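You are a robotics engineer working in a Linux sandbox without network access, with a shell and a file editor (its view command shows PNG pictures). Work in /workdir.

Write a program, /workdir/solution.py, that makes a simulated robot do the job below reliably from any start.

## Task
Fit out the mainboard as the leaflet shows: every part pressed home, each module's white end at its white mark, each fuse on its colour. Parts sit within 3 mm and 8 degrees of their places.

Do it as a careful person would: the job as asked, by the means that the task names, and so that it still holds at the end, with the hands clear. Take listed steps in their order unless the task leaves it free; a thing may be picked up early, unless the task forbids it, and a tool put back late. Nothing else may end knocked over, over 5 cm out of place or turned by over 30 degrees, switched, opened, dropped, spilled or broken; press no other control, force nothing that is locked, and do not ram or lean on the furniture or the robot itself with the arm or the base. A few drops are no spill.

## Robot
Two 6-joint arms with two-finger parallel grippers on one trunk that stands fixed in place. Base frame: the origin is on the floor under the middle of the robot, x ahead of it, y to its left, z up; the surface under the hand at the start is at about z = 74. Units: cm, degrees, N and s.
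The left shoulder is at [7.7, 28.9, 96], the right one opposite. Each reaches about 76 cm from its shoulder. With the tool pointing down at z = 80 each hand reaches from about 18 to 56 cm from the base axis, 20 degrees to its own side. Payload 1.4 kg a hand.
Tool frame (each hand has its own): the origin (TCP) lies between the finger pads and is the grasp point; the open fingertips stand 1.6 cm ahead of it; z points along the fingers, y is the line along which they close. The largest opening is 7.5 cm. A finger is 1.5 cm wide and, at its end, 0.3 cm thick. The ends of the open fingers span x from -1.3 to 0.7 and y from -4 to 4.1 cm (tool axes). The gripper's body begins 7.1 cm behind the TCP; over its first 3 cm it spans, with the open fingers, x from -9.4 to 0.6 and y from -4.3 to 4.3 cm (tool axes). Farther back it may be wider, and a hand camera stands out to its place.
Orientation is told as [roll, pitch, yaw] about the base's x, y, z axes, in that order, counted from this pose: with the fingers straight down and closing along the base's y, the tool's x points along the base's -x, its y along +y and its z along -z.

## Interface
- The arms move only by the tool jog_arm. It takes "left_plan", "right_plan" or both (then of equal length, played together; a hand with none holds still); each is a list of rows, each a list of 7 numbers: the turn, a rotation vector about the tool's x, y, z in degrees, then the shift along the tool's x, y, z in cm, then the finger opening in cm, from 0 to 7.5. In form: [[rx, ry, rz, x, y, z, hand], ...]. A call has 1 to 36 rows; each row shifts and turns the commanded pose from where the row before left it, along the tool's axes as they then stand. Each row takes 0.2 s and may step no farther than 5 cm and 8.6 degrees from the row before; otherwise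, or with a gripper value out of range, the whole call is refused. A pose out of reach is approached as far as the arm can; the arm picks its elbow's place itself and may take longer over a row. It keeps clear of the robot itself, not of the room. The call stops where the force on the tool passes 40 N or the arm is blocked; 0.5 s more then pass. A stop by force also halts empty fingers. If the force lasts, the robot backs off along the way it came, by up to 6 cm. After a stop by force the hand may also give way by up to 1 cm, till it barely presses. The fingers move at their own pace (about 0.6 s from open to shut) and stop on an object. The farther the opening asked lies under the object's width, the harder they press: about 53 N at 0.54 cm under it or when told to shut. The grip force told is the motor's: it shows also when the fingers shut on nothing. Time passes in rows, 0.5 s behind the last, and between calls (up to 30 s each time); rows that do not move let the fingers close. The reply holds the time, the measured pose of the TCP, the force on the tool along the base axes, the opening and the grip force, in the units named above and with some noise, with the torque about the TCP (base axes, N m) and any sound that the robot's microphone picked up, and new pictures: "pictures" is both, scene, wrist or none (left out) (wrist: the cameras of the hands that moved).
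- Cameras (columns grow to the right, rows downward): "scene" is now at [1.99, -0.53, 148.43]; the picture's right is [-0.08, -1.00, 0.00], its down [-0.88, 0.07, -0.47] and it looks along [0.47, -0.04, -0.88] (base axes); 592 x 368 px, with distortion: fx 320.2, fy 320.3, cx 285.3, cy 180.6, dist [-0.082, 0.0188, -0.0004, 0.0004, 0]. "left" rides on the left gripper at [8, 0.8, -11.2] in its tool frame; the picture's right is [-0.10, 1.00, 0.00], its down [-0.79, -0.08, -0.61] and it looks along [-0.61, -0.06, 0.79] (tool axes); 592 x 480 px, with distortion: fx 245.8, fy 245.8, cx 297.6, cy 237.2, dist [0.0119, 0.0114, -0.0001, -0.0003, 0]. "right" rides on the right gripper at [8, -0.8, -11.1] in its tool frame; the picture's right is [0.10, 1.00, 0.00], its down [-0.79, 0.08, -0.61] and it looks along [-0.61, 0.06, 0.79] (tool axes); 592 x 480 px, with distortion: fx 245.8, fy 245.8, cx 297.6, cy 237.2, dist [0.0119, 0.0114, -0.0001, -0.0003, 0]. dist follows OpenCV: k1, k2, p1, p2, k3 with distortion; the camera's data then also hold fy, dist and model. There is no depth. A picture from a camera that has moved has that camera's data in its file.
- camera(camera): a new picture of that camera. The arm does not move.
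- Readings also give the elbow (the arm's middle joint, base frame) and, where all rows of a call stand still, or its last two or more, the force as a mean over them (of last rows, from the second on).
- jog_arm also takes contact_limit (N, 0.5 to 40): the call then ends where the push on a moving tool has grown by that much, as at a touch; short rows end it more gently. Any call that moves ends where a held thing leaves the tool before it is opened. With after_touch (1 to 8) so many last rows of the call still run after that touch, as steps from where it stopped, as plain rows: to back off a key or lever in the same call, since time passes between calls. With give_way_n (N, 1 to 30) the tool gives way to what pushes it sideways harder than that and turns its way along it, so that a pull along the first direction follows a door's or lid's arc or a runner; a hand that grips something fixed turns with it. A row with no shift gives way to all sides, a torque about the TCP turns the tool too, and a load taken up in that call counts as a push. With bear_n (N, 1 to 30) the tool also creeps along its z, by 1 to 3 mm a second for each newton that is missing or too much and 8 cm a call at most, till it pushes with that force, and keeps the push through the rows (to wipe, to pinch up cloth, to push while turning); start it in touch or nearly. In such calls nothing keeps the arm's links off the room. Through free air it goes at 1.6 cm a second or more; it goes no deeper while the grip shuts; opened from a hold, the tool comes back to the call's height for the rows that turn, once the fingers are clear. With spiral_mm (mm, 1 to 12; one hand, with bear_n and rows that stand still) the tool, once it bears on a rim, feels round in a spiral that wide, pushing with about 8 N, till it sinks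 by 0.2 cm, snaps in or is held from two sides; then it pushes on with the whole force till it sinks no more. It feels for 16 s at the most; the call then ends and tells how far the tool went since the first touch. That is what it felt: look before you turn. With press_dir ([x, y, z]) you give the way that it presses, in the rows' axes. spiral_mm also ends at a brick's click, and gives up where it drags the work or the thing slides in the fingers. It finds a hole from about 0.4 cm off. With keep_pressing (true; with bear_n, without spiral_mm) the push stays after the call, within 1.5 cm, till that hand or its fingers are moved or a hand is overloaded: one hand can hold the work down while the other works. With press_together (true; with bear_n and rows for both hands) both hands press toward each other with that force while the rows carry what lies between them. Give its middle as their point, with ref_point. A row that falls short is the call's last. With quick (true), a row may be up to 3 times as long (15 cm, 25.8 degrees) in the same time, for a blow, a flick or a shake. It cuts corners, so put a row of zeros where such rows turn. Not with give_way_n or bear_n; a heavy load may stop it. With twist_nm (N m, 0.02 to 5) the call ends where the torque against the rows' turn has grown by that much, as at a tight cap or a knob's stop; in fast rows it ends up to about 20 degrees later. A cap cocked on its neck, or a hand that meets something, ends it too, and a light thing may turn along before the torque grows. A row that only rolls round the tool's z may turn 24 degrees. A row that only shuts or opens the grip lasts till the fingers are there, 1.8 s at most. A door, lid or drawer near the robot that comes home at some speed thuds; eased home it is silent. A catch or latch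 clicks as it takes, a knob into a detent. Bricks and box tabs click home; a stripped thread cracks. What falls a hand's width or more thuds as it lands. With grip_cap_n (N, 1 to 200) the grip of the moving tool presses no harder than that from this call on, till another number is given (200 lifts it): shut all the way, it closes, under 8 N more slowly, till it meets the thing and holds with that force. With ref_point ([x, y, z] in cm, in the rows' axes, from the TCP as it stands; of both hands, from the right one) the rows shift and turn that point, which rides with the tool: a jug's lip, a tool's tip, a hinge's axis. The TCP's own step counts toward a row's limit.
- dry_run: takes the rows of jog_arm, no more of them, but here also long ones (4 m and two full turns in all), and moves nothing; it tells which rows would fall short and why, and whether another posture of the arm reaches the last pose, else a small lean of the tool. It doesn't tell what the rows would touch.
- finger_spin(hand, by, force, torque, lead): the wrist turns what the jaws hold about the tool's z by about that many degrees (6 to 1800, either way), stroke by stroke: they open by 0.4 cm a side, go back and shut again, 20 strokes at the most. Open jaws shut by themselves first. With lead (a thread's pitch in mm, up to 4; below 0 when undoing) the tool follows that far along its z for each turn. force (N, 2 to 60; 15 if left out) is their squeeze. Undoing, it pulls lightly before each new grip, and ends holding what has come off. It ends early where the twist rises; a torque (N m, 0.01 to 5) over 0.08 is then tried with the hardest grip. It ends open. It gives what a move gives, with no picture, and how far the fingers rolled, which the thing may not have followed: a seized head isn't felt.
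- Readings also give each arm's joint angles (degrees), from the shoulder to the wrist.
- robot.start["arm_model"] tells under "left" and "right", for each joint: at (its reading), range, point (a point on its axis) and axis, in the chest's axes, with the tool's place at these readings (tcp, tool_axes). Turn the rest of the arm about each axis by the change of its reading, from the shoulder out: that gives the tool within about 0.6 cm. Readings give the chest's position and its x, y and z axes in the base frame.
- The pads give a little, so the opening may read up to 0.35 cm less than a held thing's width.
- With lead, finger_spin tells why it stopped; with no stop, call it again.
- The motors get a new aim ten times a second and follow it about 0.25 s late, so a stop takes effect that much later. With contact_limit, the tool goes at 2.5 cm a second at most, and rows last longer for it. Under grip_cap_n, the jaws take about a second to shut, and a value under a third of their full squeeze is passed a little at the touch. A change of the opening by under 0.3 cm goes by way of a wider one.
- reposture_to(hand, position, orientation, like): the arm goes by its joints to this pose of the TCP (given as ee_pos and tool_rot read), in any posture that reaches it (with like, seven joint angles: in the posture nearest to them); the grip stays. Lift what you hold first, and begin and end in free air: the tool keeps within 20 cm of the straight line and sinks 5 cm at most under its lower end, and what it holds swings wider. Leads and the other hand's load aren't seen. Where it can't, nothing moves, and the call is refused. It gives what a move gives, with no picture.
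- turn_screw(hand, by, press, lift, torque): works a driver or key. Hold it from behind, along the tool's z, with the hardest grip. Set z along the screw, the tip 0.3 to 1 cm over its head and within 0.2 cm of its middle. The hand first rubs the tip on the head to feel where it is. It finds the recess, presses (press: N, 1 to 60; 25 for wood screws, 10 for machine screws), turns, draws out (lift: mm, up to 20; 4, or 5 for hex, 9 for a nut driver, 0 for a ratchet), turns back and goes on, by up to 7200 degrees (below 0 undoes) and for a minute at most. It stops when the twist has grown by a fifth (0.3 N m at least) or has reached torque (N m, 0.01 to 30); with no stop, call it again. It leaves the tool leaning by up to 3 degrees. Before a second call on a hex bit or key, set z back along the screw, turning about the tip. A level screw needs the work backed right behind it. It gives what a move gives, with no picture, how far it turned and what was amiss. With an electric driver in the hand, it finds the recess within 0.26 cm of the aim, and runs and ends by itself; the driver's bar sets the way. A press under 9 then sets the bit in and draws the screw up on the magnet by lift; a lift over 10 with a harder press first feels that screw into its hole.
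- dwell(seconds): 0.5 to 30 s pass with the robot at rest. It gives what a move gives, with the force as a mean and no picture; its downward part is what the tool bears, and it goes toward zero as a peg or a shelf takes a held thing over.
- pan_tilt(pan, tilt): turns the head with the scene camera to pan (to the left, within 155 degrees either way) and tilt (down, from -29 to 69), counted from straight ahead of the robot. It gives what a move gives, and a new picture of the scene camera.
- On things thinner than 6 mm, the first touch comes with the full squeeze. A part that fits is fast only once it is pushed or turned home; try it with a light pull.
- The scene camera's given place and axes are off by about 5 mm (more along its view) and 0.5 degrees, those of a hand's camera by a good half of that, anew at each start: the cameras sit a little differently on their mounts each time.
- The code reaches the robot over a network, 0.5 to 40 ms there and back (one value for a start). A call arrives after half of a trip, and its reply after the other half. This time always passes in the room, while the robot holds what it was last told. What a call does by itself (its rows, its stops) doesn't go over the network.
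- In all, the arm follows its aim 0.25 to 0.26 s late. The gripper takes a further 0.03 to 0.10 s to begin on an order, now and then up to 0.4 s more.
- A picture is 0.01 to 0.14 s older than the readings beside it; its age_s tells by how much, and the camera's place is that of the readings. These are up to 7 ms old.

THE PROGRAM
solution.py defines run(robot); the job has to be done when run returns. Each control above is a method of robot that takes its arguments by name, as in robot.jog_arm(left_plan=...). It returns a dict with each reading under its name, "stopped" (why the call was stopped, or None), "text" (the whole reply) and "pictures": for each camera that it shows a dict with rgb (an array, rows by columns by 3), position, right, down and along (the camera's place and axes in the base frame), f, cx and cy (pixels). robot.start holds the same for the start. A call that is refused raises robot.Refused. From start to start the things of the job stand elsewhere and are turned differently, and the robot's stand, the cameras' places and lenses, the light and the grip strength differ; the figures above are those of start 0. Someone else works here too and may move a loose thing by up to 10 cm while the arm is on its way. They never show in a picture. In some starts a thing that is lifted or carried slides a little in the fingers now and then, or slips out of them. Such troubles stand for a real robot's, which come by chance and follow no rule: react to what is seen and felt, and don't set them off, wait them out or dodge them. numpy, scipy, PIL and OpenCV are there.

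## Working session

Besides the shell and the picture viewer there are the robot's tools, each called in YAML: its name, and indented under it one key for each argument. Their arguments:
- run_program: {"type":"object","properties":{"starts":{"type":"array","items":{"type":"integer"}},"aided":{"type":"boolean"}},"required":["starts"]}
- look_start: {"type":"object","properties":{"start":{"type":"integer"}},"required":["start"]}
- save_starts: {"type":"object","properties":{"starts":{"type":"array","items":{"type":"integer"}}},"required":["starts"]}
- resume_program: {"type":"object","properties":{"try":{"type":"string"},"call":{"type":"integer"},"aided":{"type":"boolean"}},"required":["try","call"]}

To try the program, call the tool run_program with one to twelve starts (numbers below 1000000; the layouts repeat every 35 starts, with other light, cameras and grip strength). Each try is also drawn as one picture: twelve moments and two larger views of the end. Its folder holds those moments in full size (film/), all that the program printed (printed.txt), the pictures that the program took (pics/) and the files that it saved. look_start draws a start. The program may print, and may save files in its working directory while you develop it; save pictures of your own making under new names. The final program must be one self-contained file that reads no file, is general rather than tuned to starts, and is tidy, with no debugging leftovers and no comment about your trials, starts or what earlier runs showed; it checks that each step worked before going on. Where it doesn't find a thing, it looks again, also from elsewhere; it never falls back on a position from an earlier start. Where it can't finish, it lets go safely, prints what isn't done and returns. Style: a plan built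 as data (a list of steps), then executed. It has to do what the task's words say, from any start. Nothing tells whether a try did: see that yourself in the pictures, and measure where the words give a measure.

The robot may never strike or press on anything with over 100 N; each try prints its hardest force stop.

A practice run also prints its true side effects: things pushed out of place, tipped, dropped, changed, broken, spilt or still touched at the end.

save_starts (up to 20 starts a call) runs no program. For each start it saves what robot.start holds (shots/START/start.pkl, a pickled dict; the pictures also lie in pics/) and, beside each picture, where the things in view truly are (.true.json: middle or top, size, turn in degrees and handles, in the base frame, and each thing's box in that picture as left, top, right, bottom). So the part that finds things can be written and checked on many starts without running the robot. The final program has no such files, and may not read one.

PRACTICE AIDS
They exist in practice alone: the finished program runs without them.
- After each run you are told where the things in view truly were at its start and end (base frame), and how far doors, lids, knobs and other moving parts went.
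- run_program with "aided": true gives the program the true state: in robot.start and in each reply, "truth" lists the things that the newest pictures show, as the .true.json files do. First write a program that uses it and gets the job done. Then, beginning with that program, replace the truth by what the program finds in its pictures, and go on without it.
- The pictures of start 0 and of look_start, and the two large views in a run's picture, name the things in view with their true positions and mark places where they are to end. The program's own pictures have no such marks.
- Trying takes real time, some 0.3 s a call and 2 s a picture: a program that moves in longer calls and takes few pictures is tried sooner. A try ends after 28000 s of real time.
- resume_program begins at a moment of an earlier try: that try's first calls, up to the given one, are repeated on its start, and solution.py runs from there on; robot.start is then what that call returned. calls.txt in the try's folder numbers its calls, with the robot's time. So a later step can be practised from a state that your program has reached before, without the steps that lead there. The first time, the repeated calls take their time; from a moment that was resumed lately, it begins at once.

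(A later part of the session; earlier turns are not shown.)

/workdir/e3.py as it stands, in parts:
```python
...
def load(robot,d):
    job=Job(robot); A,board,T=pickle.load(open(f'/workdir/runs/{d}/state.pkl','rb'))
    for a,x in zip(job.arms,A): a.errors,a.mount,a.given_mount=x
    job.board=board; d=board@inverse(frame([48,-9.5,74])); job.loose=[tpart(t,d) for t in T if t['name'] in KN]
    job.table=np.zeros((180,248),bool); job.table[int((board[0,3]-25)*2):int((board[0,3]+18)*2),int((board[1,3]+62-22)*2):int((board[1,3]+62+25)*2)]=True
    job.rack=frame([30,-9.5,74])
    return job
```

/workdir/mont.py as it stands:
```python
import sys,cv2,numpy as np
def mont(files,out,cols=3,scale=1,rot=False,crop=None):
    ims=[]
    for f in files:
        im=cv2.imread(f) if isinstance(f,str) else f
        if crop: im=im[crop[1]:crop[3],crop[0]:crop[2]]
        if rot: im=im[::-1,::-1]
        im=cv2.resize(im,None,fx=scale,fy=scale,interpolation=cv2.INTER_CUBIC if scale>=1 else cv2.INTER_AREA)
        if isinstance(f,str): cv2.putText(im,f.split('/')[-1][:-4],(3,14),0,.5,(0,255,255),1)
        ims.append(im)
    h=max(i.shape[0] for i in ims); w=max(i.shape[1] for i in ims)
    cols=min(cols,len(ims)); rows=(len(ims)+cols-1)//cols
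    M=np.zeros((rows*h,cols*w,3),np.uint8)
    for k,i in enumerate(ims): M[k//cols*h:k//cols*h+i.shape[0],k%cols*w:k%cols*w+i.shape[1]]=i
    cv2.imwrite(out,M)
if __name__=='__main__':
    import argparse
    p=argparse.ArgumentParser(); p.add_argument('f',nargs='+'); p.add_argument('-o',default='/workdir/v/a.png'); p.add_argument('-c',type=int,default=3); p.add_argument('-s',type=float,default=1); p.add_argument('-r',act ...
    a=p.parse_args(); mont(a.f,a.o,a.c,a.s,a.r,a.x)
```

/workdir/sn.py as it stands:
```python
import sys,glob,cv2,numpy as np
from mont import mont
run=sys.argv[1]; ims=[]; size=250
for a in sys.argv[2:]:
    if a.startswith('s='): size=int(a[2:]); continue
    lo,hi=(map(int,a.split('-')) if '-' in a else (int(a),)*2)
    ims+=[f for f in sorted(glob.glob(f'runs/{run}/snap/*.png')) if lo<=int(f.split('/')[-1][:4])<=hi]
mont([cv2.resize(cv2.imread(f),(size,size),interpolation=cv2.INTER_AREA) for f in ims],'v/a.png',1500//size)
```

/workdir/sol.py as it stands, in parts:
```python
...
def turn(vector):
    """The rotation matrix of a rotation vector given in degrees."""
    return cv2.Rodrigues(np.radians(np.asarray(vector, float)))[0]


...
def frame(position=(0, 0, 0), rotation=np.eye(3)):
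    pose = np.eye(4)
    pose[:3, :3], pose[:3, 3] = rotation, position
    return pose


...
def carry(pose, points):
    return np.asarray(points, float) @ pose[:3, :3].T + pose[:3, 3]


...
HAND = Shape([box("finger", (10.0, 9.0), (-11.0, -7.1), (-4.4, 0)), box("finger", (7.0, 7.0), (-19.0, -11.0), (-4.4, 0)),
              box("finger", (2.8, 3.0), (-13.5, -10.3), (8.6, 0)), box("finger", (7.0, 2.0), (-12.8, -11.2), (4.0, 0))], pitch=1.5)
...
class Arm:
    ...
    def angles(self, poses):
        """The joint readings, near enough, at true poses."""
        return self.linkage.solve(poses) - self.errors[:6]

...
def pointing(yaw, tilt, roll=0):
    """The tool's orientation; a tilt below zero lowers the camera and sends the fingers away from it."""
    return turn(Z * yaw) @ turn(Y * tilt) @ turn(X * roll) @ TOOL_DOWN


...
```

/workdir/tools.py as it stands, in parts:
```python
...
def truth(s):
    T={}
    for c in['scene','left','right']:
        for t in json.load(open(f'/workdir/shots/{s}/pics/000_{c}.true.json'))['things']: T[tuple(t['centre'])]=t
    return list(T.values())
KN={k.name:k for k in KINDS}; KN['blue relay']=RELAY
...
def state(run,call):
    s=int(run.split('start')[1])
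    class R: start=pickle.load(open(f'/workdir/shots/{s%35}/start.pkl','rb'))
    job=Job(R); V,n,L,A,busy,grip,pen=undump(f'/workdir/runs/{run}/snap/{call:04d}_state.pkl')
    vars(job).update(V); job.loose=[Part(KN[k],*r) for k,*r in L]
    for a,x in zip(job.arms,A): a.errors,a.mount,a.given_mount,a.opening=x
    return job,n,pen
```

View /workdir/runs/036_start87/film.png

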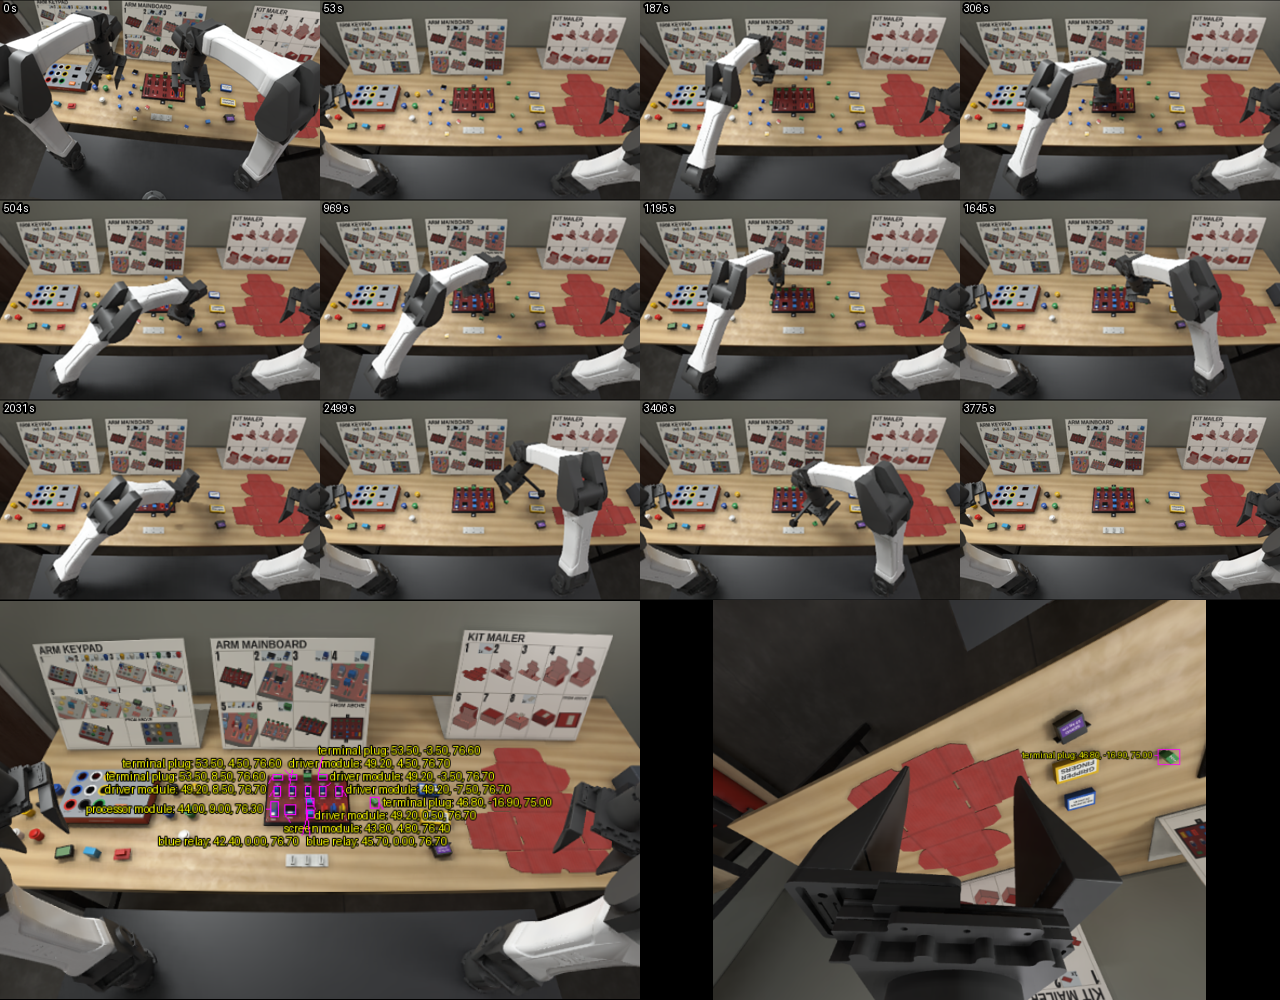

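```bash
cd /workdir && cat > c3.py <<'E'
from tools import *
job,n,pen=state('036_start95',700)
a=job.arms[0]; print(a.linkage.limits.T, a.linkage.points, a.linkage.wrist, a.linkage.end[:3,3])
P0=np.array([70.44,4.42,75.5]); hd=np.degrees(np.arctan2(4.42-a.linkage.points[0,1],70.44-a.linkage.points[0,0])); d=turn(Z*hd)[:,0]; print(hd)
for tilt in (-30,-40,-45,-49,-55,-60,-70):
    o=[]
    for need in (20,27,34):
        for back in np.arange(-8,10,.1):
            T=frame(P0-back*d,pointing(hd,tilt))@frame(-Z)
            if a.angles(T)[2]>need: break
        o.append(round(back,1))
    print(tilt,o,'lowest hand point',carry(T,HAND.points)[:,2].min()-74)
BP=pickle.load(open('BP.pkl','rb'))
for s in range(35):
    T=[t for t in truth(s) if t['name'] in KN]; c={}
    for t in T: c[t['name']]=c.get(t['name'],0)+1
    far=max(T,key=lambda t:min(np.hypot(t['centre'][0]-7.7,t['centre'][1]-y) for y in(-28.9,28.9)))
    print(s,np.round(BP[s]),len(T),far['name'],far['centre'],round(min(np.hypot(far['centre'][0]-7.7,far['centre'][1]-y) for y in(-28.9,28.9)),1))
E
python3 c3.py; python3 sn.py 036_start87 668-700
```

```text
[[-148.  -88.    2.  -88.    2. -118.]
 [ 173.  118.  175.   88.  178.  118.]] [[  6.01  30.    91.91]
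 [  8.01  30.    96.  ]
 [  8.01  29.99 122.4 ]
 [ 32.51  30.   128.4 ]
 [ 36.46  30.   121.  ]
 [ 32.51  30.   117.47]] [ 32.51  30.   121.  ] [ 28.11  30.   104.37]
-21.65406859785514
-30 [np.float64(7.2), np.float64(7.5), np.float64(7.9)] lowest hand point 6.286087062764153
-40 [np.float64(3.1), np.float64(3.4), np.float64(3.8)] lowest hand point 3.728426110379047
-45 [np.float64(1.2), np.float64(1.5), np.float64(1.9)] lowest hand point 2.4192388155425135
-49 [np.float64(-0.2), np.float64(0.1), np.float64(0.5)] lowest hand point 1.3663712253650147
-55 [np.float64(-2.1), np.float64(-1.9), np.float64(-1.4)] lowest hand point -0.21010671212309262
-60 [np.float64(-3.5), np.float64(-3.3), np.float64(-2.8)] lowest hand point -1.5102540378443905
-70 [np.float64(-5.6), np.float64(-5.4), np.float64(-4.9)] lowest hand point -4.032098588279027
0 [48. -8.] 16 screen module [61.5, -5.0, 74.7] 58.9
1 [43.  1.] 16 terminal plug [55.6, 2.3, 75.0] 54.8
2 [49.  5.] 16 terminal plug [60.2, -0.5, 75.0] 59.7
3 [54.  1.] 16 terminal plug [68.2, -15.6, 75.0] 61.9
4 [53. -5.] 16 screen module [66.3, 9.0, 74.7] 61.9
5 [47.  6.] 16 terminal plug [60.7, 5.2, 75.0] 58.1
6 [48.  6.] 16 processor module [65.6, 21.3, 74.7] 58.4
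7 [48. -8.] 16 screen module [62.7, 7.0, 74.7] 59.2
8 [54.  6.] 16 terminal plug [68.9, -6.7, 75.0] 65.1
9 [ 48. -10.] 16 screen module [57.8, 8.4, 74.7] 54.1
10 [44. -9.] 16 driver module [54.6, -5.8, 75.1] 52.3
11 [43. -4.] 16 terminal plug [55.7, 1.1, 75.0] 55.5
12 [43. -4.] 16 terminal plug [56.1, -5.6, 75.0] 53.7
13 [53.  5.] 16 terminal plug [65.8, -9.8, 75.0] 61.2
14 [48.  5.] 16 terminal plug [60.2, 1.9, 75.0] 59.0
15 [43.  1.] 16 processor module [48.9, 18.6, 74.7] 42.5
16 [53. 11.] 16 processor module [61.5, 31.1, 74.7] 53.8
17 [48.  2.] 16 blue relay [61.7, -6.4, 75.1] 58.5
18 [43.  6.] 16 terminal plug [56.8, -13.6, 75.0] 51.4
19 [53.  5.] 16 screen module [63.4, 18.4, 74.7] 56.7
20 [49.  6.] 16 driver module [58.2, 30.1, 75.1] 50.5
21 [44.  1.] 16 blue relay [53.9, 0.0, 75.1] 54.5
22 [38.  6.] 16 screen module [52.4, 11.3, 74.7] 48.0
23 [48. 10.] 16 terminal plug [58.8, 1.4, 75.0] 58.0
24 [53. 10.] 16 screen module [62.8, 20.8, 74.7] 55.7
25 [60. -4.] 16 screen module [70.8, 12.9, 74.7] 65.1
26 [57.  1.] 16 driver module [69.3, 13.2, 75.1] 63.6
27 [43. -9.] 16 processor module [53.0, 17.3, 74.7] 46.8
28 [43. -4.] 16 terminal plug [55.8, -0.7, 75.0] 55.8
29 [58.  2.] 16 screen module [70.6, 18.7, 74.7] 63.7
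30 [43.  0.] 16 screen module [54.4, 10.7, 74.7] 50.1
31 [48.  6.] 16 terminal plug [61.5, -6.7, 75.0] 58.2
32 [43.  0.] 16 screen module [55.2, 7.6, 74.7] 52.1
33 [53. 11.] 16 terminal plug [63.7, 6.0, 75.0] 60.5
34 [44.  0.] 16 blue relay [59.5, -28.0, 75.1] 51.8
```

View /workdir/v/a.png

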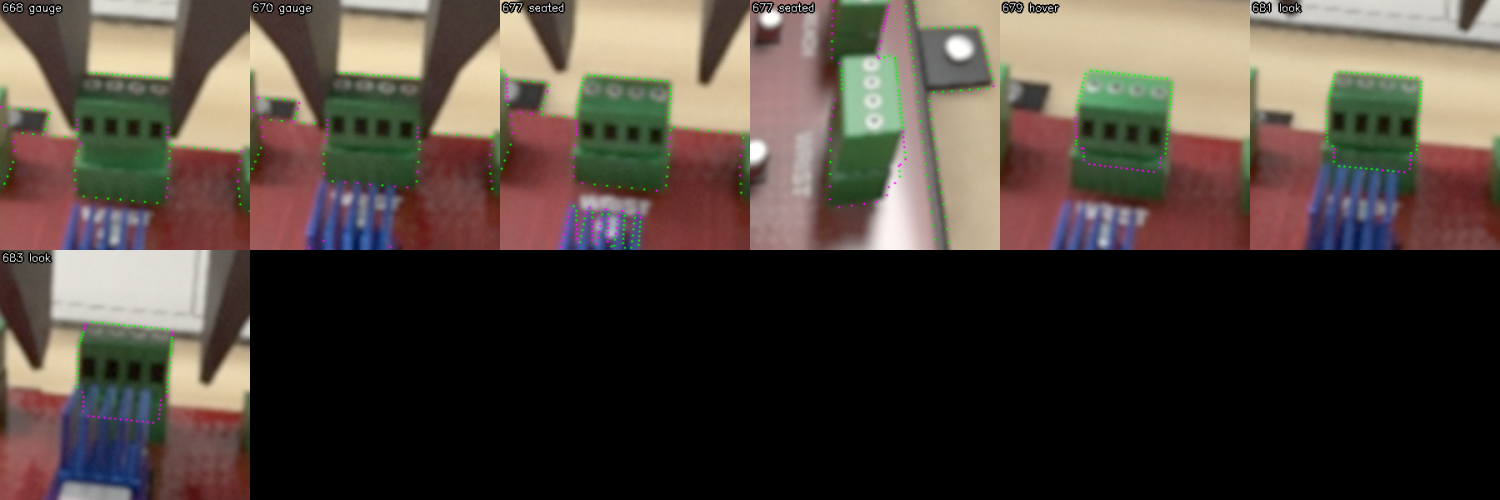

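```bash
cd /workdir && python3 - <<'E'
import glob,collections,os,time
D=collections.defaultdict(list)
for d in sorted(glob.glob('runs/*_start*')):
    st=sorted(glob.glob(d+'/snap/*state.pkl'))
    if st: D[int(d.split('start')[1])%35].append(d[5:])
for s in range(35): print(s,D.get(s))
E
cat rackf.py; df -h /workdir | tail -1; du -sh runs
```

```text
0 None
1 ['033_start1', '034_start36', '036_start71']
2 ['033_start2', '036_start72']
3 None
4 ['034_start39']
5 None
6 None
7 ['034_start42']
8 None
9 None
10 ['034_start45']
11 ['033_start11']
12 ['033_start12']
13 ['034_start48']
14 None
15 ['036_start85']
16 None
17 ['036_start87']
18 ['034_start53']
19 ['034_start54']
20 ['033_start20', '036_start90']
21 None
22 ['033_start22', '034_start57', '036_start92']
23 ['034_start58']
24 None
25 ['036_start95']
26 None
27 ['034_start62']
28 ['034_start63']
29 ['033_start29']
30 ['033_start30', '036_start100']
31 ['034_start66']
32 None
33 None
34 None


def run(robot):
    robot = Rec(robot)
    job = Job(robot)
    try:
        views = job.set_up()
        job.survey(job.board[:3, 3], 36, KINDS, False, views)
        near = min((p for p in job.loose if p.kind in FUSES.values()), key=lambda p: Ground(job.stand()).room(p.middle[None, None] * [1, 1, 0])[0] + 0.01 * norm(p.middle - job.rack[:3, 3]))
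        PLAN[:] = [s for s in PLAN if s.kind is near.kind]
        old = job.advance
        def advance(*a):
            if __import__('dbg').N[0] > 260: raise robot.Refused('too long')
            old(*a)
        job.advance = advance
        job.do(PLAN[0])
    except (Trouble, robot.Refused) as trouble:
        print(trouble)
    job.withdraw()
    print(len(job.seated), 'seated')
/dev/vda        252G  9.4G   72G  12% /
7.5G	runs
```

```bash
cd /workdir && awk -F'[][]' '$2>=415 && $2<=640' runs/036_start92/out.txt | grep -E '=====|!!!!!|gauge|touch|PUSHED' | cut -c1-150 | sed 's/ None$//' | paste -sd' ' | sed 's/\[\([0-9]*\)\]   touch/ | touch/g; s/ \(\[[0-9]*\] [gP=!]\)/\n\1/g' | head -90; grep -h 'passed its limit' runs/036_start{71,100}/out.txt | cut -c1-200
```

```text
[429] ===== yellow fuse left axis 0 tilt 38.79 [24.37 17.55 74.24] 1.00 (0.8, 0, 0) cost 8.88 stop
[441] gauge off [ 0.23  0.04  2.94 -0.14 -0.49  0.72] F 1.40
[443] gauge off [-0.38 -0.18  0.46 -0.02 -0.32 -1.17] F 0.40  | touch in 0.02 astray 0.67 error [-0.   -0.21 -0.03]
[445] gauge off [-0.39 -0.19  0.34 -0.63 -0.32 -1.19] F 0.10  | touch in 0.03 astray 0.90 error [-0.   -0.27 -0.04]
[447] gauge off [-0.24 -0.17  0.38 -0.61 -0.41 -1.38] F 0.70  | touch in 0.20 astray 0.74 error [-0.   -0.33 -0.04]
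[449] gauge off [-0.27 -0.19  0.27 -1.06 -0.44 -1.25] F 21.10  | touch in 0.14 astray 0.82 error [0.27 0.18 0.03]
[449] PUSHED yellow fuse try 2 sink 0.11 z 0.27
[451] gauge off [-0.33 -0.18  0.34 -0.91 -0.32 -1.34] F 0.10  | touch in 0.39 astray 0.58 error [0.27 0.18 0.04]
[453] gauge off [-0.33 -0.19  0.27 -1.03 -0.56 -1.07] F 20.80  | touch in 0.26 astray 0.70 error [0.27 0.18 0.04]
[453] PUSHED yellow fuse try 3 sink 0.07 z 0.27
[455] gauge off [-0.23 -0.15  0.35 -0.82 -0.58 -1.38] F 0.40  | touch in 0.66 astray 0.32 error [0.27 0.15 0.04]
[457] gauge off [-0.28 -0.18  0.26 -0.87 -0.37 -1.37] F 21.00  | touch in 0.53 astray 0.44 error [0.27 0.18 0.04]
[457] PUSHED yellow fuse try 4 sink 0.10 z 0.26
[459] gauge off [-0.19 -0.16  0.35 -0.58 -0.27 -0.89] F 0.60  | touch in 0.86 astray 0.12 error [0.28 0.18 0.04]
[461] gauge off [-0.19 -0.19  0.26 -0.83 -0.69 -0.62] F 22.00  | touch in 0.77 astray 0.20 error [0.28 0.18 0.04]
[461] PUSHED yellow fuse try 5 sink 0.09 z 0.26
[463] gauge off [-0.34 -0.16  0.4  -0.44 -0.03 -0.7 ] F 1.90  | touch in 0.97 astray 0.02 error [0.28 0.18 0.04]
[465] gauge off [-0.36 -0.19  0.34 -0.37 -0.27 -0.63] F 20.50  | touch in 0.92 astray 0.04 error [0.28 0.18 0.04]
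[465] PUSHED yellow fuse try 6 sink 0.07 z 0.34
[467] gauge off [-0.15 -0.17  0.44 -0.16 -0.16 -0.31] F 0.90  | touch in 0.99 astray 0.00 error [0.28 0.18 0.04]
[469] gauge off [-0.17 -0.19  0.33 -0.47 -0.89 -0.14] F 22.50  | touch in 0.95 astray 0.01 error [0.28 0.18 0.04]
[469] PUSHED yellow fuse try 7 sink 0.11 z 0.33
[471] gauge off [-0.34 -0.18  0.41 -0.18  0.11 -0.1 ] F 1.50  | touch in 1.00 astray 0.00 error [0.28 0.18 0.04]
[473] gauge off [-0.32 -0.19  0.34 -0.07 -0.07 -0.2 ] F 20.90  | touch in 0.96 astray 0.01 error [0.28 0.18 0.04]
[473] PUSHED yellow fuse try 8 sink 0.07 z 0.34
[475] gauge off [-0.3  -0.2   0.44  0.04  0.08 -0.29] F 0.60  | touch in 0.99 astray 0.00 error [0.28 0.18 0.04]
[477] gauge off [-0.29 -0.21  0.38 -0.12 -0.25 -0.17] F 21.70  | touch in 0.96 astray 0.01 error [0.27 0.21 0.04]
[477] PUSHED yellow fuse try 9 sink 0.06 z 0.38
[479] gauge off [-0.29 -0.18  0.46  0.06  0.01 -0.24] F 0.90  | touch in 0.99 astray 0.00 error [0.27 0.21 0.04]
[481] gauge off [-0.31 -0.19  0.38 -0.12 -0.16 -0.09] F 20.30  | touch in 0.96 astray 0.01 error [0.27 0.21 0.04]
[481] PUSHED yellow fuse try 10 sink 0.08 z 0.38
[483] gauge off [-0.28 -0.19  0.47 -0.02  0.07  0.17] F 0.40  | touch in 0.99 astray 0.00 error [0.27 0.18 0.04]
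[485] gauge off [-0.28 -0.2   0.38  0.13 -0.25  0.23] F 21.00  | touch in 0.96 astray 0.01 error [0.27 0.21 0.04]
[485] PUSHED yellow fuse try 11 sink 0.09 z 0.38
[487] gauge off [-0.39 -0.18  0.51  0.06 -0.09 -0.32] F 1.70  | touch in 0.94 astray 0.00 error [0.27 0.21 0.04]
[489] gauge off [-0.42 -0.19  0.38  0.01 -0.33 -0.14] F 22.30  | touch in 0.91 astray 0.02 error [0.27 0.18 0.04]
[489] PUSHED yellow fuse try 12 sink 0.13 z 0.38
[491] gauge off [-0.36 -0.18  0.46  0.11  0.07 -0.03] F 0.10  | touch in 0.99 astray 0.00 error [0.27 0.18 0.04]
[493] gauge off [-0.37 -0.19  0.38 -0.03  0.12 -0.06] F 20.80  | touch in 0.95 astray 0.01 error [0.27 0.18 0.04]
[493] PUSHED yellow fuse try 13 sink 0.08 z 0.38
[495] gauge off [-0.22 -0.18  0.49  0.24 -0.16  0.06] F 0.40  | touch in 0.98 astray 0.00 error [0.27 0.18 0.03]
[497] gauge off [-0.26 -0.2   0.44  0.19 -0.34  0.18] F 20.60  | touch in 0.92 astray 0.01 error [0.27 0.21 0.04]
[497] PUSHED yellow fuse try 14 sink 0.05 z 0.44
[499] gauge off [-0.29 -0.19  0.43 -0.03  0.07  0.14] F -0.10  | touch in 1.00 astray 0.00 error [0.27 0.18 0.03]
[501] gauge off [-0.29 -0.2   0.37 -0.33 -0.3   0.24] F 21.40  | touch in 0.96 astray 0.01 error [0.27 0.21 0.04]
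[501] PUSHED yellow fuse try 15 sink 0.06 z 0.37
[501] !!!!! yellow fuse the yellow fuse does not enter its socket
[518] ===== yellow fuse right axis 0 tilt -2.79 [ 39.04 -14.9   74.23] 0.86 (0.8, 0, 0) cost 14.45 stop [ 40.69 -11.58]
[534] ===== yellow fuse left axis 0 tilt 38.79 [ 39.46 -11.87  74.24] 1.00 (0.8, 0, 0) cost 13.35 stop
[538] ===== yellow fuse right axis 0 tilt -2.79 [ 39.38 -11.87  74.27] 1.00 (0.8, 0, 0) cost 14.46 stop [ 40.69 -11.58]
[556] ===== yellow fuse left axis 0 tilt 38.79 [ 39.6  -11.88  74.24] 1.00 (0.8, 0, 0) cost 12.95 stop
[579] gauge off [ 0.37 -0.19  3.38 -0.47 -1.01  0.24] F 0.60
[581] gauge off [-0.03  0.2   0.76 -0.55  0.06  0.2 ] F 3.70  | touch in 0.01 astray 0.00 error [-0.    0.   -0.01]
[583] gauge off [-0.    0.15  0.75 -0.18  0.05  0.14] F 6.10  | touch in 0.01 astray 0.00 error [-0.    0.03 -0.01]
[585] gauge off [-0.25 -0.31  0.56  0.06  0.08 -0.68] F 2.20  | touch in 0.06 astray 0.49 error [-0.    0.06  0.  ]
[587] gauge off [-0.12 -0.3   0.47 -0.44 -0.32 -0.45] F 2.40  | touch in 0.76 astray 0.22 error [-0.    0.24  0.01]
[589] gauge off [-0.16 -0.3   0.4  -0.67 -0.31 -0.19] F 22.70  | touch in 0.68 astray 0.26 error [0.03 0.3  0.01]
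[589] PUSHED yellow fuse try 3 sink 0.08 z 0.40
[591] gauge off [-0.13 -0.27  0.47 -0.25  0.24 -0.25] F 2.30  | touch in 0.97 astray 0.03 error [0.03 0.27 0.01]
[593] gauge off [-0.16 -0.3   0.43 -0.49  0.12  0.11] F 22.90  | touch in 0.92 astray 0.03 error [0.03 0.3  0.01]
[593] PUSHED yellow fuse try 4 sink 0.03 z 0.43
[595] gauge off [-0.06 -0.28  0.51 -0.22  0.45 -0.1 ] F 2.00  | touch in 0.99 astray 0.00 error [0.03 0.3  0.01]
[597] gauge off [-0.08 -0.3   0.43 -0.46  0.14  0.02] F 22.70  | touch in 0.95 astray 0.01 error [0.03 0.3  0.01]
[597] PUSHED yellow fuse try 5 sink 0.07 z 0.43
[599] gauge off [ 0.12 -0.26  0.51 -0.14 -0.07 -0.04] F 1.30  | touch in 0.99 astray 0.00 error [0.03 0.27 0.01]
[601] gauge off [ 0.07 -0.29  0.48 -0.23 -0.13  0.36] F 23.70  | touch in 0.90 astray 0.01 error [0.03 0.3  0.01]
[601] PUSHED yellow fuse try 6 sink 0.03 z 0.48
[603] gauge off [-0.01 -0.28  0.55 -0.06 -0.32  0.13] F 2.30  | touch in 0.96 astray 0.00 error [0.03 0.27 0.  ]
[605] gauge off [-0.05 -0.28  0.49 -0.12 -0.19  0.3 ] F 22.70  | touch in 0.85 astray 0.01 error [ 0.03  0.27 -0.01]
[605] PUSHED yellow fuse try 7 sink 0.06 z 0.49
[607] gauge off [-0.12 -0.29  0.53 -0.07 -0.07 -0.45] F 3.50  | touch in 0.94 astray 0.00 error [ 0.03  0.27 -0.01]
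[609] gauge off [-0.13 -0.29  0.47 -0.38  0.4   0.15] F 22.60  | touch in 0.70 astray 0.01 error [ 0.03  0.3  -0.01]
[609] PUSHED yellow fuse try 8 sink 0.06 z 0.47
[611] gauge off [-0.04 -0.28  0.54 -0.09  0.16 -0.06] F 1.70  | touch in 0.64 astray 0.00 error [ 0.03  0.3  -0.01]
[613] gauge off [-0.06 -0.28  0.47 -0.16  0.5   0.26] F 22.50  | touch in 0.21 astray 0.02 error [0.02 0.55 0.15]
[613] PUSHED yellow fuse try 9 sink 0.07 z 0.47
[615] gauge off [ 0.12 -0.28  0.53  0.22 -0.13  0.09] F 2.10  | touch in 0.14 astray 0.01 error [0.02 0.55 0.15]
[617] gauge off [ 0.06 -0.34  0.61  0.5   0.03  0.07] F 2.70  | touch in 0.11 astray 0.00 error [0.02 0.55 0.15]
[619] gauge off [ 0.04 -0.46  0.41  0.14  0.09  0.46] F 3.70  | touch in 0.91 astray 0.03 error [0.02 0.52 0.15]
[621] gauge off [ 0.02 -0.47  0.37 -0.    0.04  0.63] F 22.20  | touch in 0.54 astray 0.08 error [0.02 0.5  0.13]
[621] PUSHED yellow fuse try 12 sink 0.04 z 0.37
[623] gauge off [-0.03 -0.53  0.4   0.11  0.14 -0.04] F 3.00  | touch in 0.96 astray 0.01 error [0.02 0.53 0.13]
[625] gauge off [-0.04 -0.53  0.36 -0.14 -0.07  0.16] F 23.30  | touch in 0.89 astray 0.02 error [0.02 0.53 0.13]
[625] PUSHED yellow fuse try 13 sink 0.04 z 0.36
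[627] gauge off [-0.04 -0.5   0.45  0.31  0.15  0.05] F 2.50  | touch in 0.91 astray 0.00 error [0.02 0.53 0.13]
[629] gauge off [-0.05 -0.48  0.41  0.04  0.05  0.17] F 21.00  | touch in 0.57 astray 0.02 error [ 0.03  0.48 -0.01]
[629] PUSHED yellow fuse try 14 sink 0.04 z 0.41
[631] gauge off [-0.02 -0.51  0.45 -0.01  0.11  0.07] F 2.10  | touch in 0.92 astray 0.00 error [0.03 0.51 0.  ]
[633] gauge off [-0.02 -0.49  0.41 -0.04 -0.08  0.16] F 22.30  | touch in 0.84 astray 0.01 error [ 0.03  0.51 -0.01]
[633] PUSHED yellow fuse try 15 sink 0.04 z 0.41
[302]    call {} stopped in row 5 (right hand): the force on the tool passed its limit at 40 N (the readings are from after the stop); the commanded pose is now the measured one [] F [1.7, 1.3, -1.3]
[470]    call {} stopped in row 4 (left hand): the force on the tool passed its limit at 40 N (the readings are from after the stop); the commanded pose is now the measured one [] F [-0.3, 0.3, 1.2]
```

```bash
cd /workdir && python3 sn.py 036_start92 438-447 473 501 552-587 621 633 s=300
```

```text
(no output)
```

View /workdir/v/a.png

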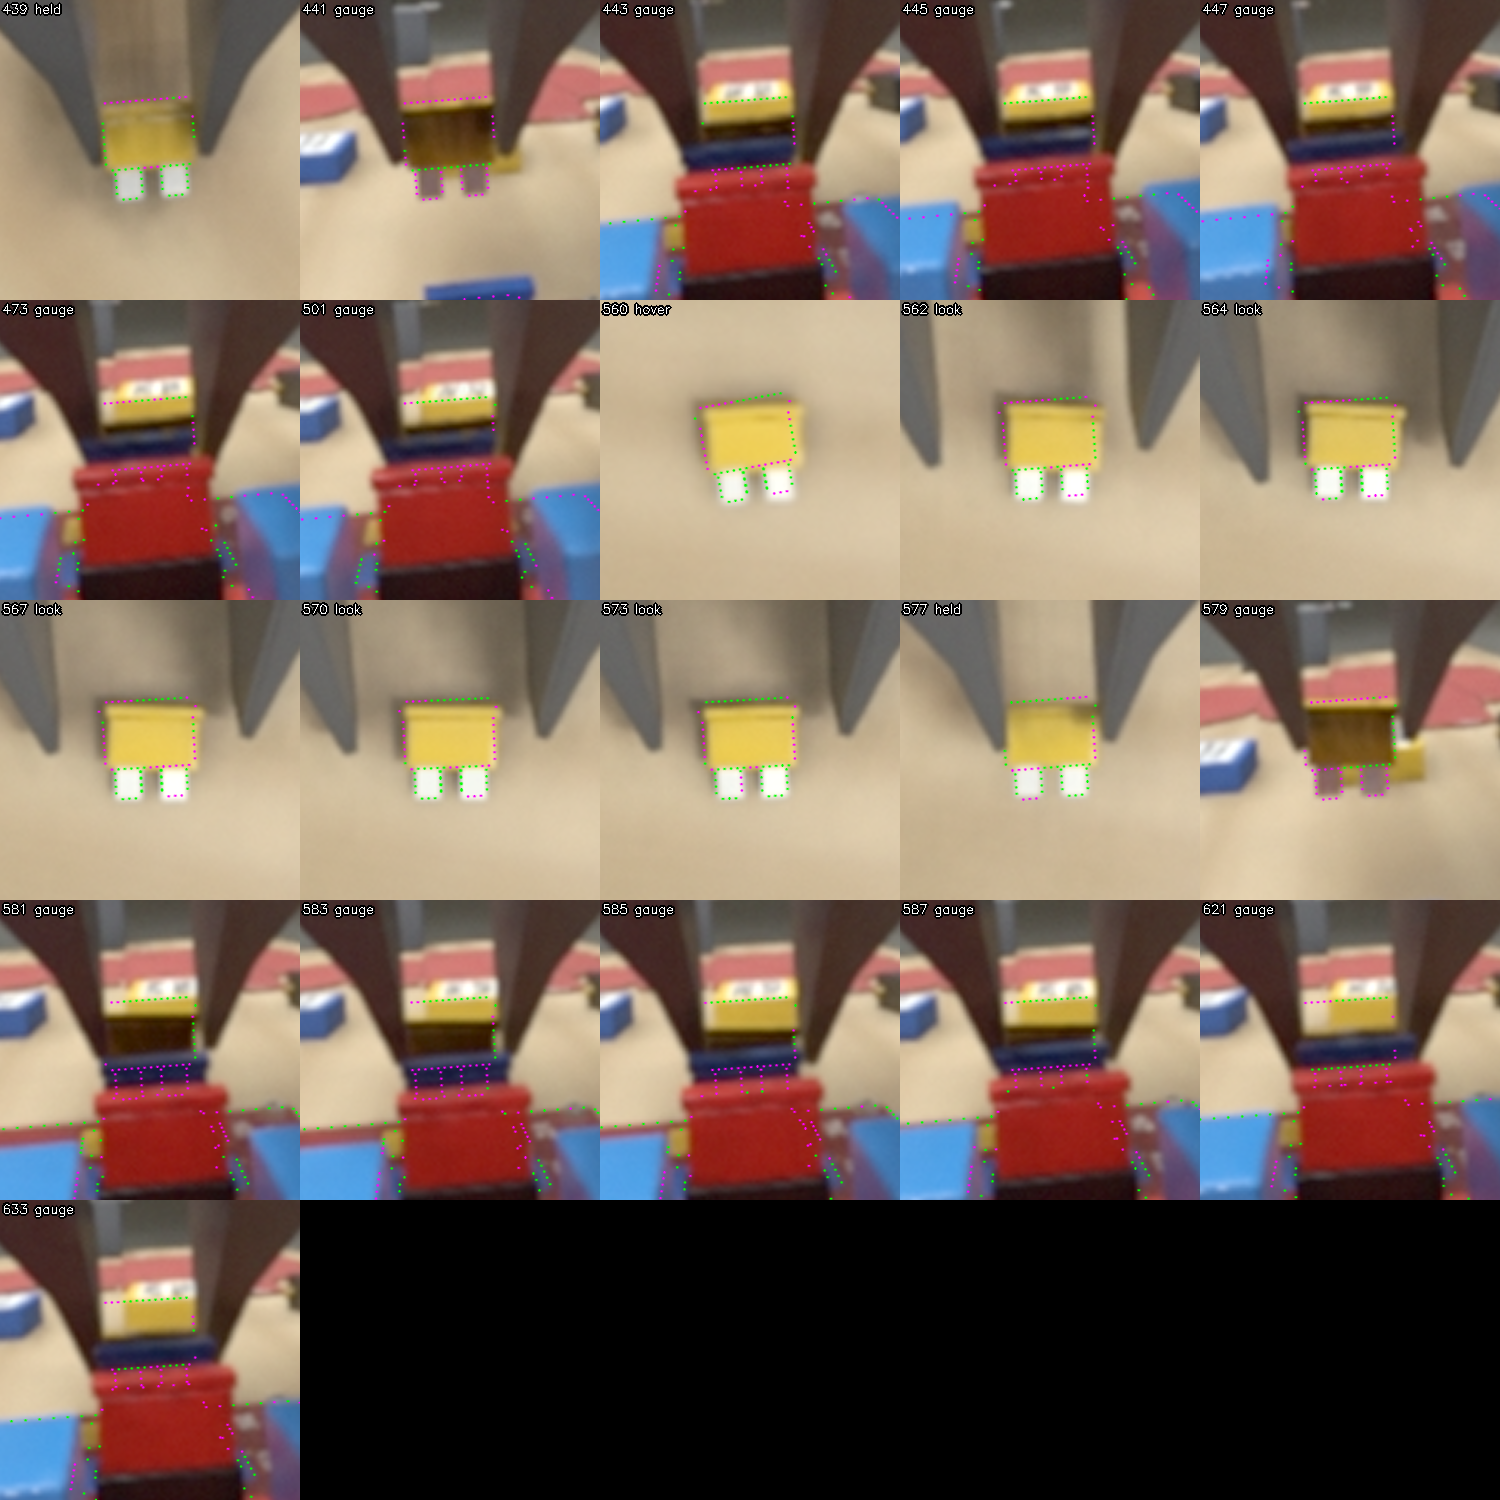

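```bash
cd /workdir && cat > c4.py <<'E'
import glob,re,collections,sys
S=collections.defaultdict(list)
for d in sorted(sum([glob.glob(f'runs/{r}_start*') for r in sys.argv[1:]],[])):
    cur=None
    for l in open(d+'/out.txt'):
        m=re.match(r'\[\d+\] ===== (.*?) (left|right) axis (\d) tilt (\S+)',l)
        if m:
            if cur and cur[1]: S[cur[0]].append(cur[1])
            cur=[(re.sub(r' \d','',m[1]),m[2]),0]
        elif cur and 'touch in' in l: cur[1]+=1
    if cur and cur[1]: S[cur[0]].append(cur[1])
for k in sorted(S): print(k,len(S[k]),sorted(S[k]))
E
python3 c4.py 030 031 036; sed -n '/^def find_edges/,/^class Part/p' src/s3_vision.py | head -220 | cut -c1-170
```

```text
def find_edges(view, shape, pose, others, search):
    """Look up to `search` pixels to either side of each visible edge for its change of colour."""
    things, eye = [(shape, pose), *others, *view.hand], view.eye
    points = carry(pose, shape.edge_points)
    pixels, depth = view.project(points)
    index = np.flatnonzero(view.holds(pixels) & (depth > 2))
    index = index[cast(things, eye, points[index] - eye)[0] > 1 - 0.01 / depth[index]]
    rays = points[index] - eye
    across = np.cross(unit(rays), shape.edge_ways[index] @ pose[:3, :3].T)
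    aside = unit(across) * depth[index, None] / view.f
    sides = cast(things, eye, np.vstack([rays + k * aside for k in (-1.2, -0.5, -0.03, 0.03, 0.5, 1.2)]))[1].reshape(6, -1)
    keep = (sides[0] == sides[1]) & (sides[2] != sides[3]) & (sides[4] == sides[5]) & (sides[0] != sides[5])
    keep &= (sides != PAINT["pin"]).all(0) & (norm(across) > 0.3)
    index, across, sides = index[keep], unit(across[keep]), sides[:, keep]
    if not len(index):
        return Edges(index, np.zeros(0), np.zeros(0), np.zeros((0, 7)))
    gradient = (across @ view.pose[:3, :3])[:, :2]
    normal = unit(gradient)
    steps = np.arange(-search - 1.5, search + 1.51, 0.5)
    profile = 0
    for along in (-0.8, 0, 0.8):
        grid = (pixels[index] + along * normal[:, ::-1] * [1, -1])[:, None] + steps[:, None] * normal[:, None]
        profile = profile + cv2.remap(view.rgb, grid.astype("f4"), None, cv2.INTER_CUBIC, None, cv2.BORDER_REPLICATE) / 3
    expected = unit(COLOURS[sides[5]] - COLOURS[sides[0]])
    change = profile[:, 4:] - profile[:, :-4]
    response = (change * expected[:, None]).sum(2)
    inner, steps = response[:, 1:-1], steps[3:-3]
    peaks = (inner >= response[:, :-2]) & (inner > response[:, 2:]) & (inner > 6)
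    merit = peaks * np.abs(inner) ** 1.5 / (norm(change)[:, 1:-1] + 1e-6) * np.exp(-0.5 * (steps / search) ** 2)
    best, rows = merit.argmax(1), np.arange(len(index))
    before, peak, after = (response[rows, best + k] for k in range(3))
    found = merit.max(1) > 0
    offset = found * (steps[best] + 0.25 * (before - after) / np.minimum(before - 2 * peak + after, -1e-6))
    push = across @ pose[:3, :3] * (view.f / depth[index] / norm(gradient))[:, None]
    lever = np.radians(np.cross(shape.edge_points[index] - shape.middle, push))
    return Edges(index, offset, found * np.clip(peak / 30, 0, 1), np.c_[push, lever, expected.sum(1) / 3 ** 0.5])


@dataclass
class Fit:
    pose: np.ndarray
    share: float  # of the edge points in sight, the share that lies on an edge of the picture
    count: int
    shifts: np.ndarray  # how far from the pose each view has the shape


def fit(shape, pose, views, others=(), slack=None, searches=(4, 3, 2, 2), shifts=None):
    """Move a shape until its edges lie on those in the views.

    `slack` is the covariance (or the six deviations) of a twist about the shape's middle, along
    the base's axes, by which it may plausibly move.  Views that disagree a little on where things
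    are each get a shift of their own, starting from the given `shifts`.
    """
    slack = np.array([2, 2, 2, 10, 10, 10.0]) if slack is None else np.asarray(slack, float)
    slack = np.diag(slack ** 2) if slack.ndim == 1 else slack
    centre, drift = frame(shape.middle), 1e-4 if shifts is None else 0.25
    expected, shifts = pose @ centre, np.zeros((len(views), 3)) if shifts is None else shifts
    for search in searches:
        found = [find_edges(view, shape, shifted(pose, shift), others, search) for view, shift in zip(views, shifts)]
        offset, weight, slopes = (np.concatenate([getattr(e, k) for e in found]) for k in ("offset", "weight", "slopes"))
        slopes = np.c_[slopes, block_diag(*[e.slopes[:, :3] @ pose[:3, :3].T for e in found])]
        axes = np.kron(np.eye(2), pose[:3, :3])
        prior = block_diag(axes.T @ np.linalg.inv(slack) @ axes, 1 / 0.2 ** 2, np.eye(shifts.size) / drift ** 2)
        pull = prior @ np.r_[twist_between(pose @ centre, expected) @ axes, 0, -shifts.ravel()]
        step = np.zeros(len(prior))
        for scale in np.maximum(search / np.array([1.5, 2, 3, 4, 5, 6, 6]), 0.4):
            trust = weight / (1 + ((offset - slopes @ step) / scale) ** 2) / (1.5 * scale) ** 2
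            step = np.linalg.solve(slopes.T @ (slopes * trust[:, None]) + prior, slopes.T @ (trust * offset) + pull)
        pose, shifts = pose @ centre @ nudge(step) @ inverse(centre), shifts + step[7:].reshape(-1, 3)
    good = (weight > 0) & (np.abs(offset - slopes @ step) < 0.7)
    return Fit(pose, good.sum() / max(len(good), 1), good.sum(), shifts)


class Patch:
    """A piece of a view, on a coarse grid, in which poses of shapes are tried out by their colours."""

    def __init__(self, view, points, reach, others=(), cells=34):
        self.view = view
        pixels, depth = view.project(points)
        low, high = np.maximum(pixels.min(0), -40), np.minimum(pixels.max(0), view.size + 40)
        self.stride = max(0.8, np.sqrt(np.prod(np.maximum(high - low, 8))) / cells)
        self.margin = int(np.ceil(reach * view.f / max(depth.mean(), 5) / self.stride))
        counts = np.maximum((high - low) // self.stride, 2) + 2 * self.margin + 1
        grid = low + self.stride * (np.stack(np.meshgrid(*map(np.arange, counts)), -1) - self.margin)
        self.inner = (slice(self.margin, -self.margin),) * 2
        self.rays = view.rays(grid[self.inner])
        self.likeness = view.likeness(grid)
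        self.shown = (self.likeness.sum(2) > 0).astype("f4")
        reach, behind = cast(others, view.eye, view.rays(grid).reshape(-1, 3))
        plain = np.take_along_axis(self.likeness, behind.reshape(*grid.shape[:2], 1), 2)[..., 0]
        self.plain = np.maximum(plain, self.likeness[..., PAINT["table"]])

    def paints(self, shape, pose):
        return cast([(shape, pose)], self.view.eye, self.rays.reshape(-1, 3))[1].reshape(self.rays.shape[:2])

    def slide(self, shape, pose, weights=None):
        """Slide a pose sideways to where it best explains the patch; give its merit and the new pose."""
        paints = self.paints(shape, pose)
        merit = np.zeros((2 * self.margin + 1,) * 2, "f4")
        for paint in set(np.unique(paints)) - {PAINT["table"], PAINT["pin"]}:
            gain = (self.likeness[..., paint] - self.plain) * (weights or {}).get(paint, 1)
            merit += cv2.matchTemplate(gain, (paints == paint).astype("f4"), cv2.TM_CCORR)
        _, best, _, where = cv2.minMaxLoc(merit)
        middle = carry(pose, shape.middle)
        pixel = self.view.project(middle)[0] + (np.array(where) - self.margin) * self.stride
        return best * self.stride ** 2, shifted(pose, self.view.on_level(pixel, middle[2]) - middle)

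    def agreement(self, shape, pose, hue):
        """From 0 to 1: how well each of a pose's paints matches the patch, with none of its hue left over around it."""
        paints = self.paints(shape, pose)
        likeness, plain, shown = self.likeness[self.inner], self.plain[self.inner], self.shown[self.inner]
        body = (paints != PAINT["table"]) & (paints != PAINT["pin"])
        matched = np.take_along_axis(likeness, paints[..., None], 2)[..., 0]
        areas, sums = (np.bincount(paints[body], values[body], len(PAINT)) for values in (shown, matched))
        weights = np.sqrt(areas) * np.where(np.arange(len(PAINT)) == PAINT["white"], 1.5, 1)
        match = np.exp(weights @ np.log(0.05 + sums / (areas + 1e-6)) / (weights.sum() + 1e-6))
        width = max(2, round(0.22 * np.sqrt(body.sum())))
        ring = cv2.dilate(body.astype("u1"), np.ones((2 * width + 1,) * 2)) > cv2.dilate(body.astype("u1"), np.ones((3, 3)))
        spill = (ring * np.clip(likeness[..., PAINT[hue]] - plain, 0, 1)).sum()
        return match * areas.sum() / (areas.sum() + 2.5 * spill + 0.5 * (body * (1 - shown)).sum() + 1)


def foot(shape, pose):
    return carry(pose, shape.points)[:, 2].min()


def upright(pose):
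    return pose[2, 2] > 0.97


def spun(pose, shape, angle):
    """A pose turned about the vertical through the shape's middle."""
    middle = carry(pose, shape.middle)
    return frame(middle, turn(Z * angle)) @ frame(-middle) @ pose


def at_rest(kind, pose):
    """The pose in which a part comes to lie if it is let go just over the table."""
    up = max((rest[2, :3] for rest in RESTS[kind]), key=lambda up: up @ pose[2, :3])
    middle, levelling = carry(pose, kind.shape.middle), Rotation.align_vectors([Z], [pose[:3, :3] @ up])[0].as_matrix()
    pose = frame(middle, levelling) @ frame(-middle) @ pose
    return shifted(pose, Z * (TABLE - foot(kind.shape, pose)))


def in_sight(view, shape, pose, others):
    """The share of a shape that is in a view and not behind something else."""
    points = carry(pose, shape.edge_points)
    return np.mean(view.sees(points) & (cast(others, view.eye, points - view.eye)[0] > 1))


def locate_board(view, pose, reach, angles=(0,), others=()):
    """Fit the board in a view from a guess that may be `reach` cm off."""
    accents = {PAINT[name]: 4 for name in ("green", "blue", "yellow", "red", "white")}
    patch = Patch(view, carry(pose, BOARD.points), reach, cells=110)
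    _, pose = max((patch.slide(BOARD, spun(pose, BOARD, angle), accents) for angle in angles), key=lambda m: m[0])
    slack = [2, 2, 1, 4, 4, 5] if view.own_hand else [2, 2, 0.3, 0.3, 0.3, 6]
    return fit(BOARD, pose, [view], others, slack, (10, 8, 6, 4, 3, 2, 2) if view.own_hand else (4, 3, 2, 2))


@dataclass(eq=False)
class Part:Traceback (most recent call last):
  File "/workdir/c4.py", line 5, in <module>
    for l in open(d+'/out.txt'):
             ~~~~^^^^^^^^^^^^^^
FileNotFoundError: [Errno 2] No such file or directory: 'runs/030_start3/out.txt'
```

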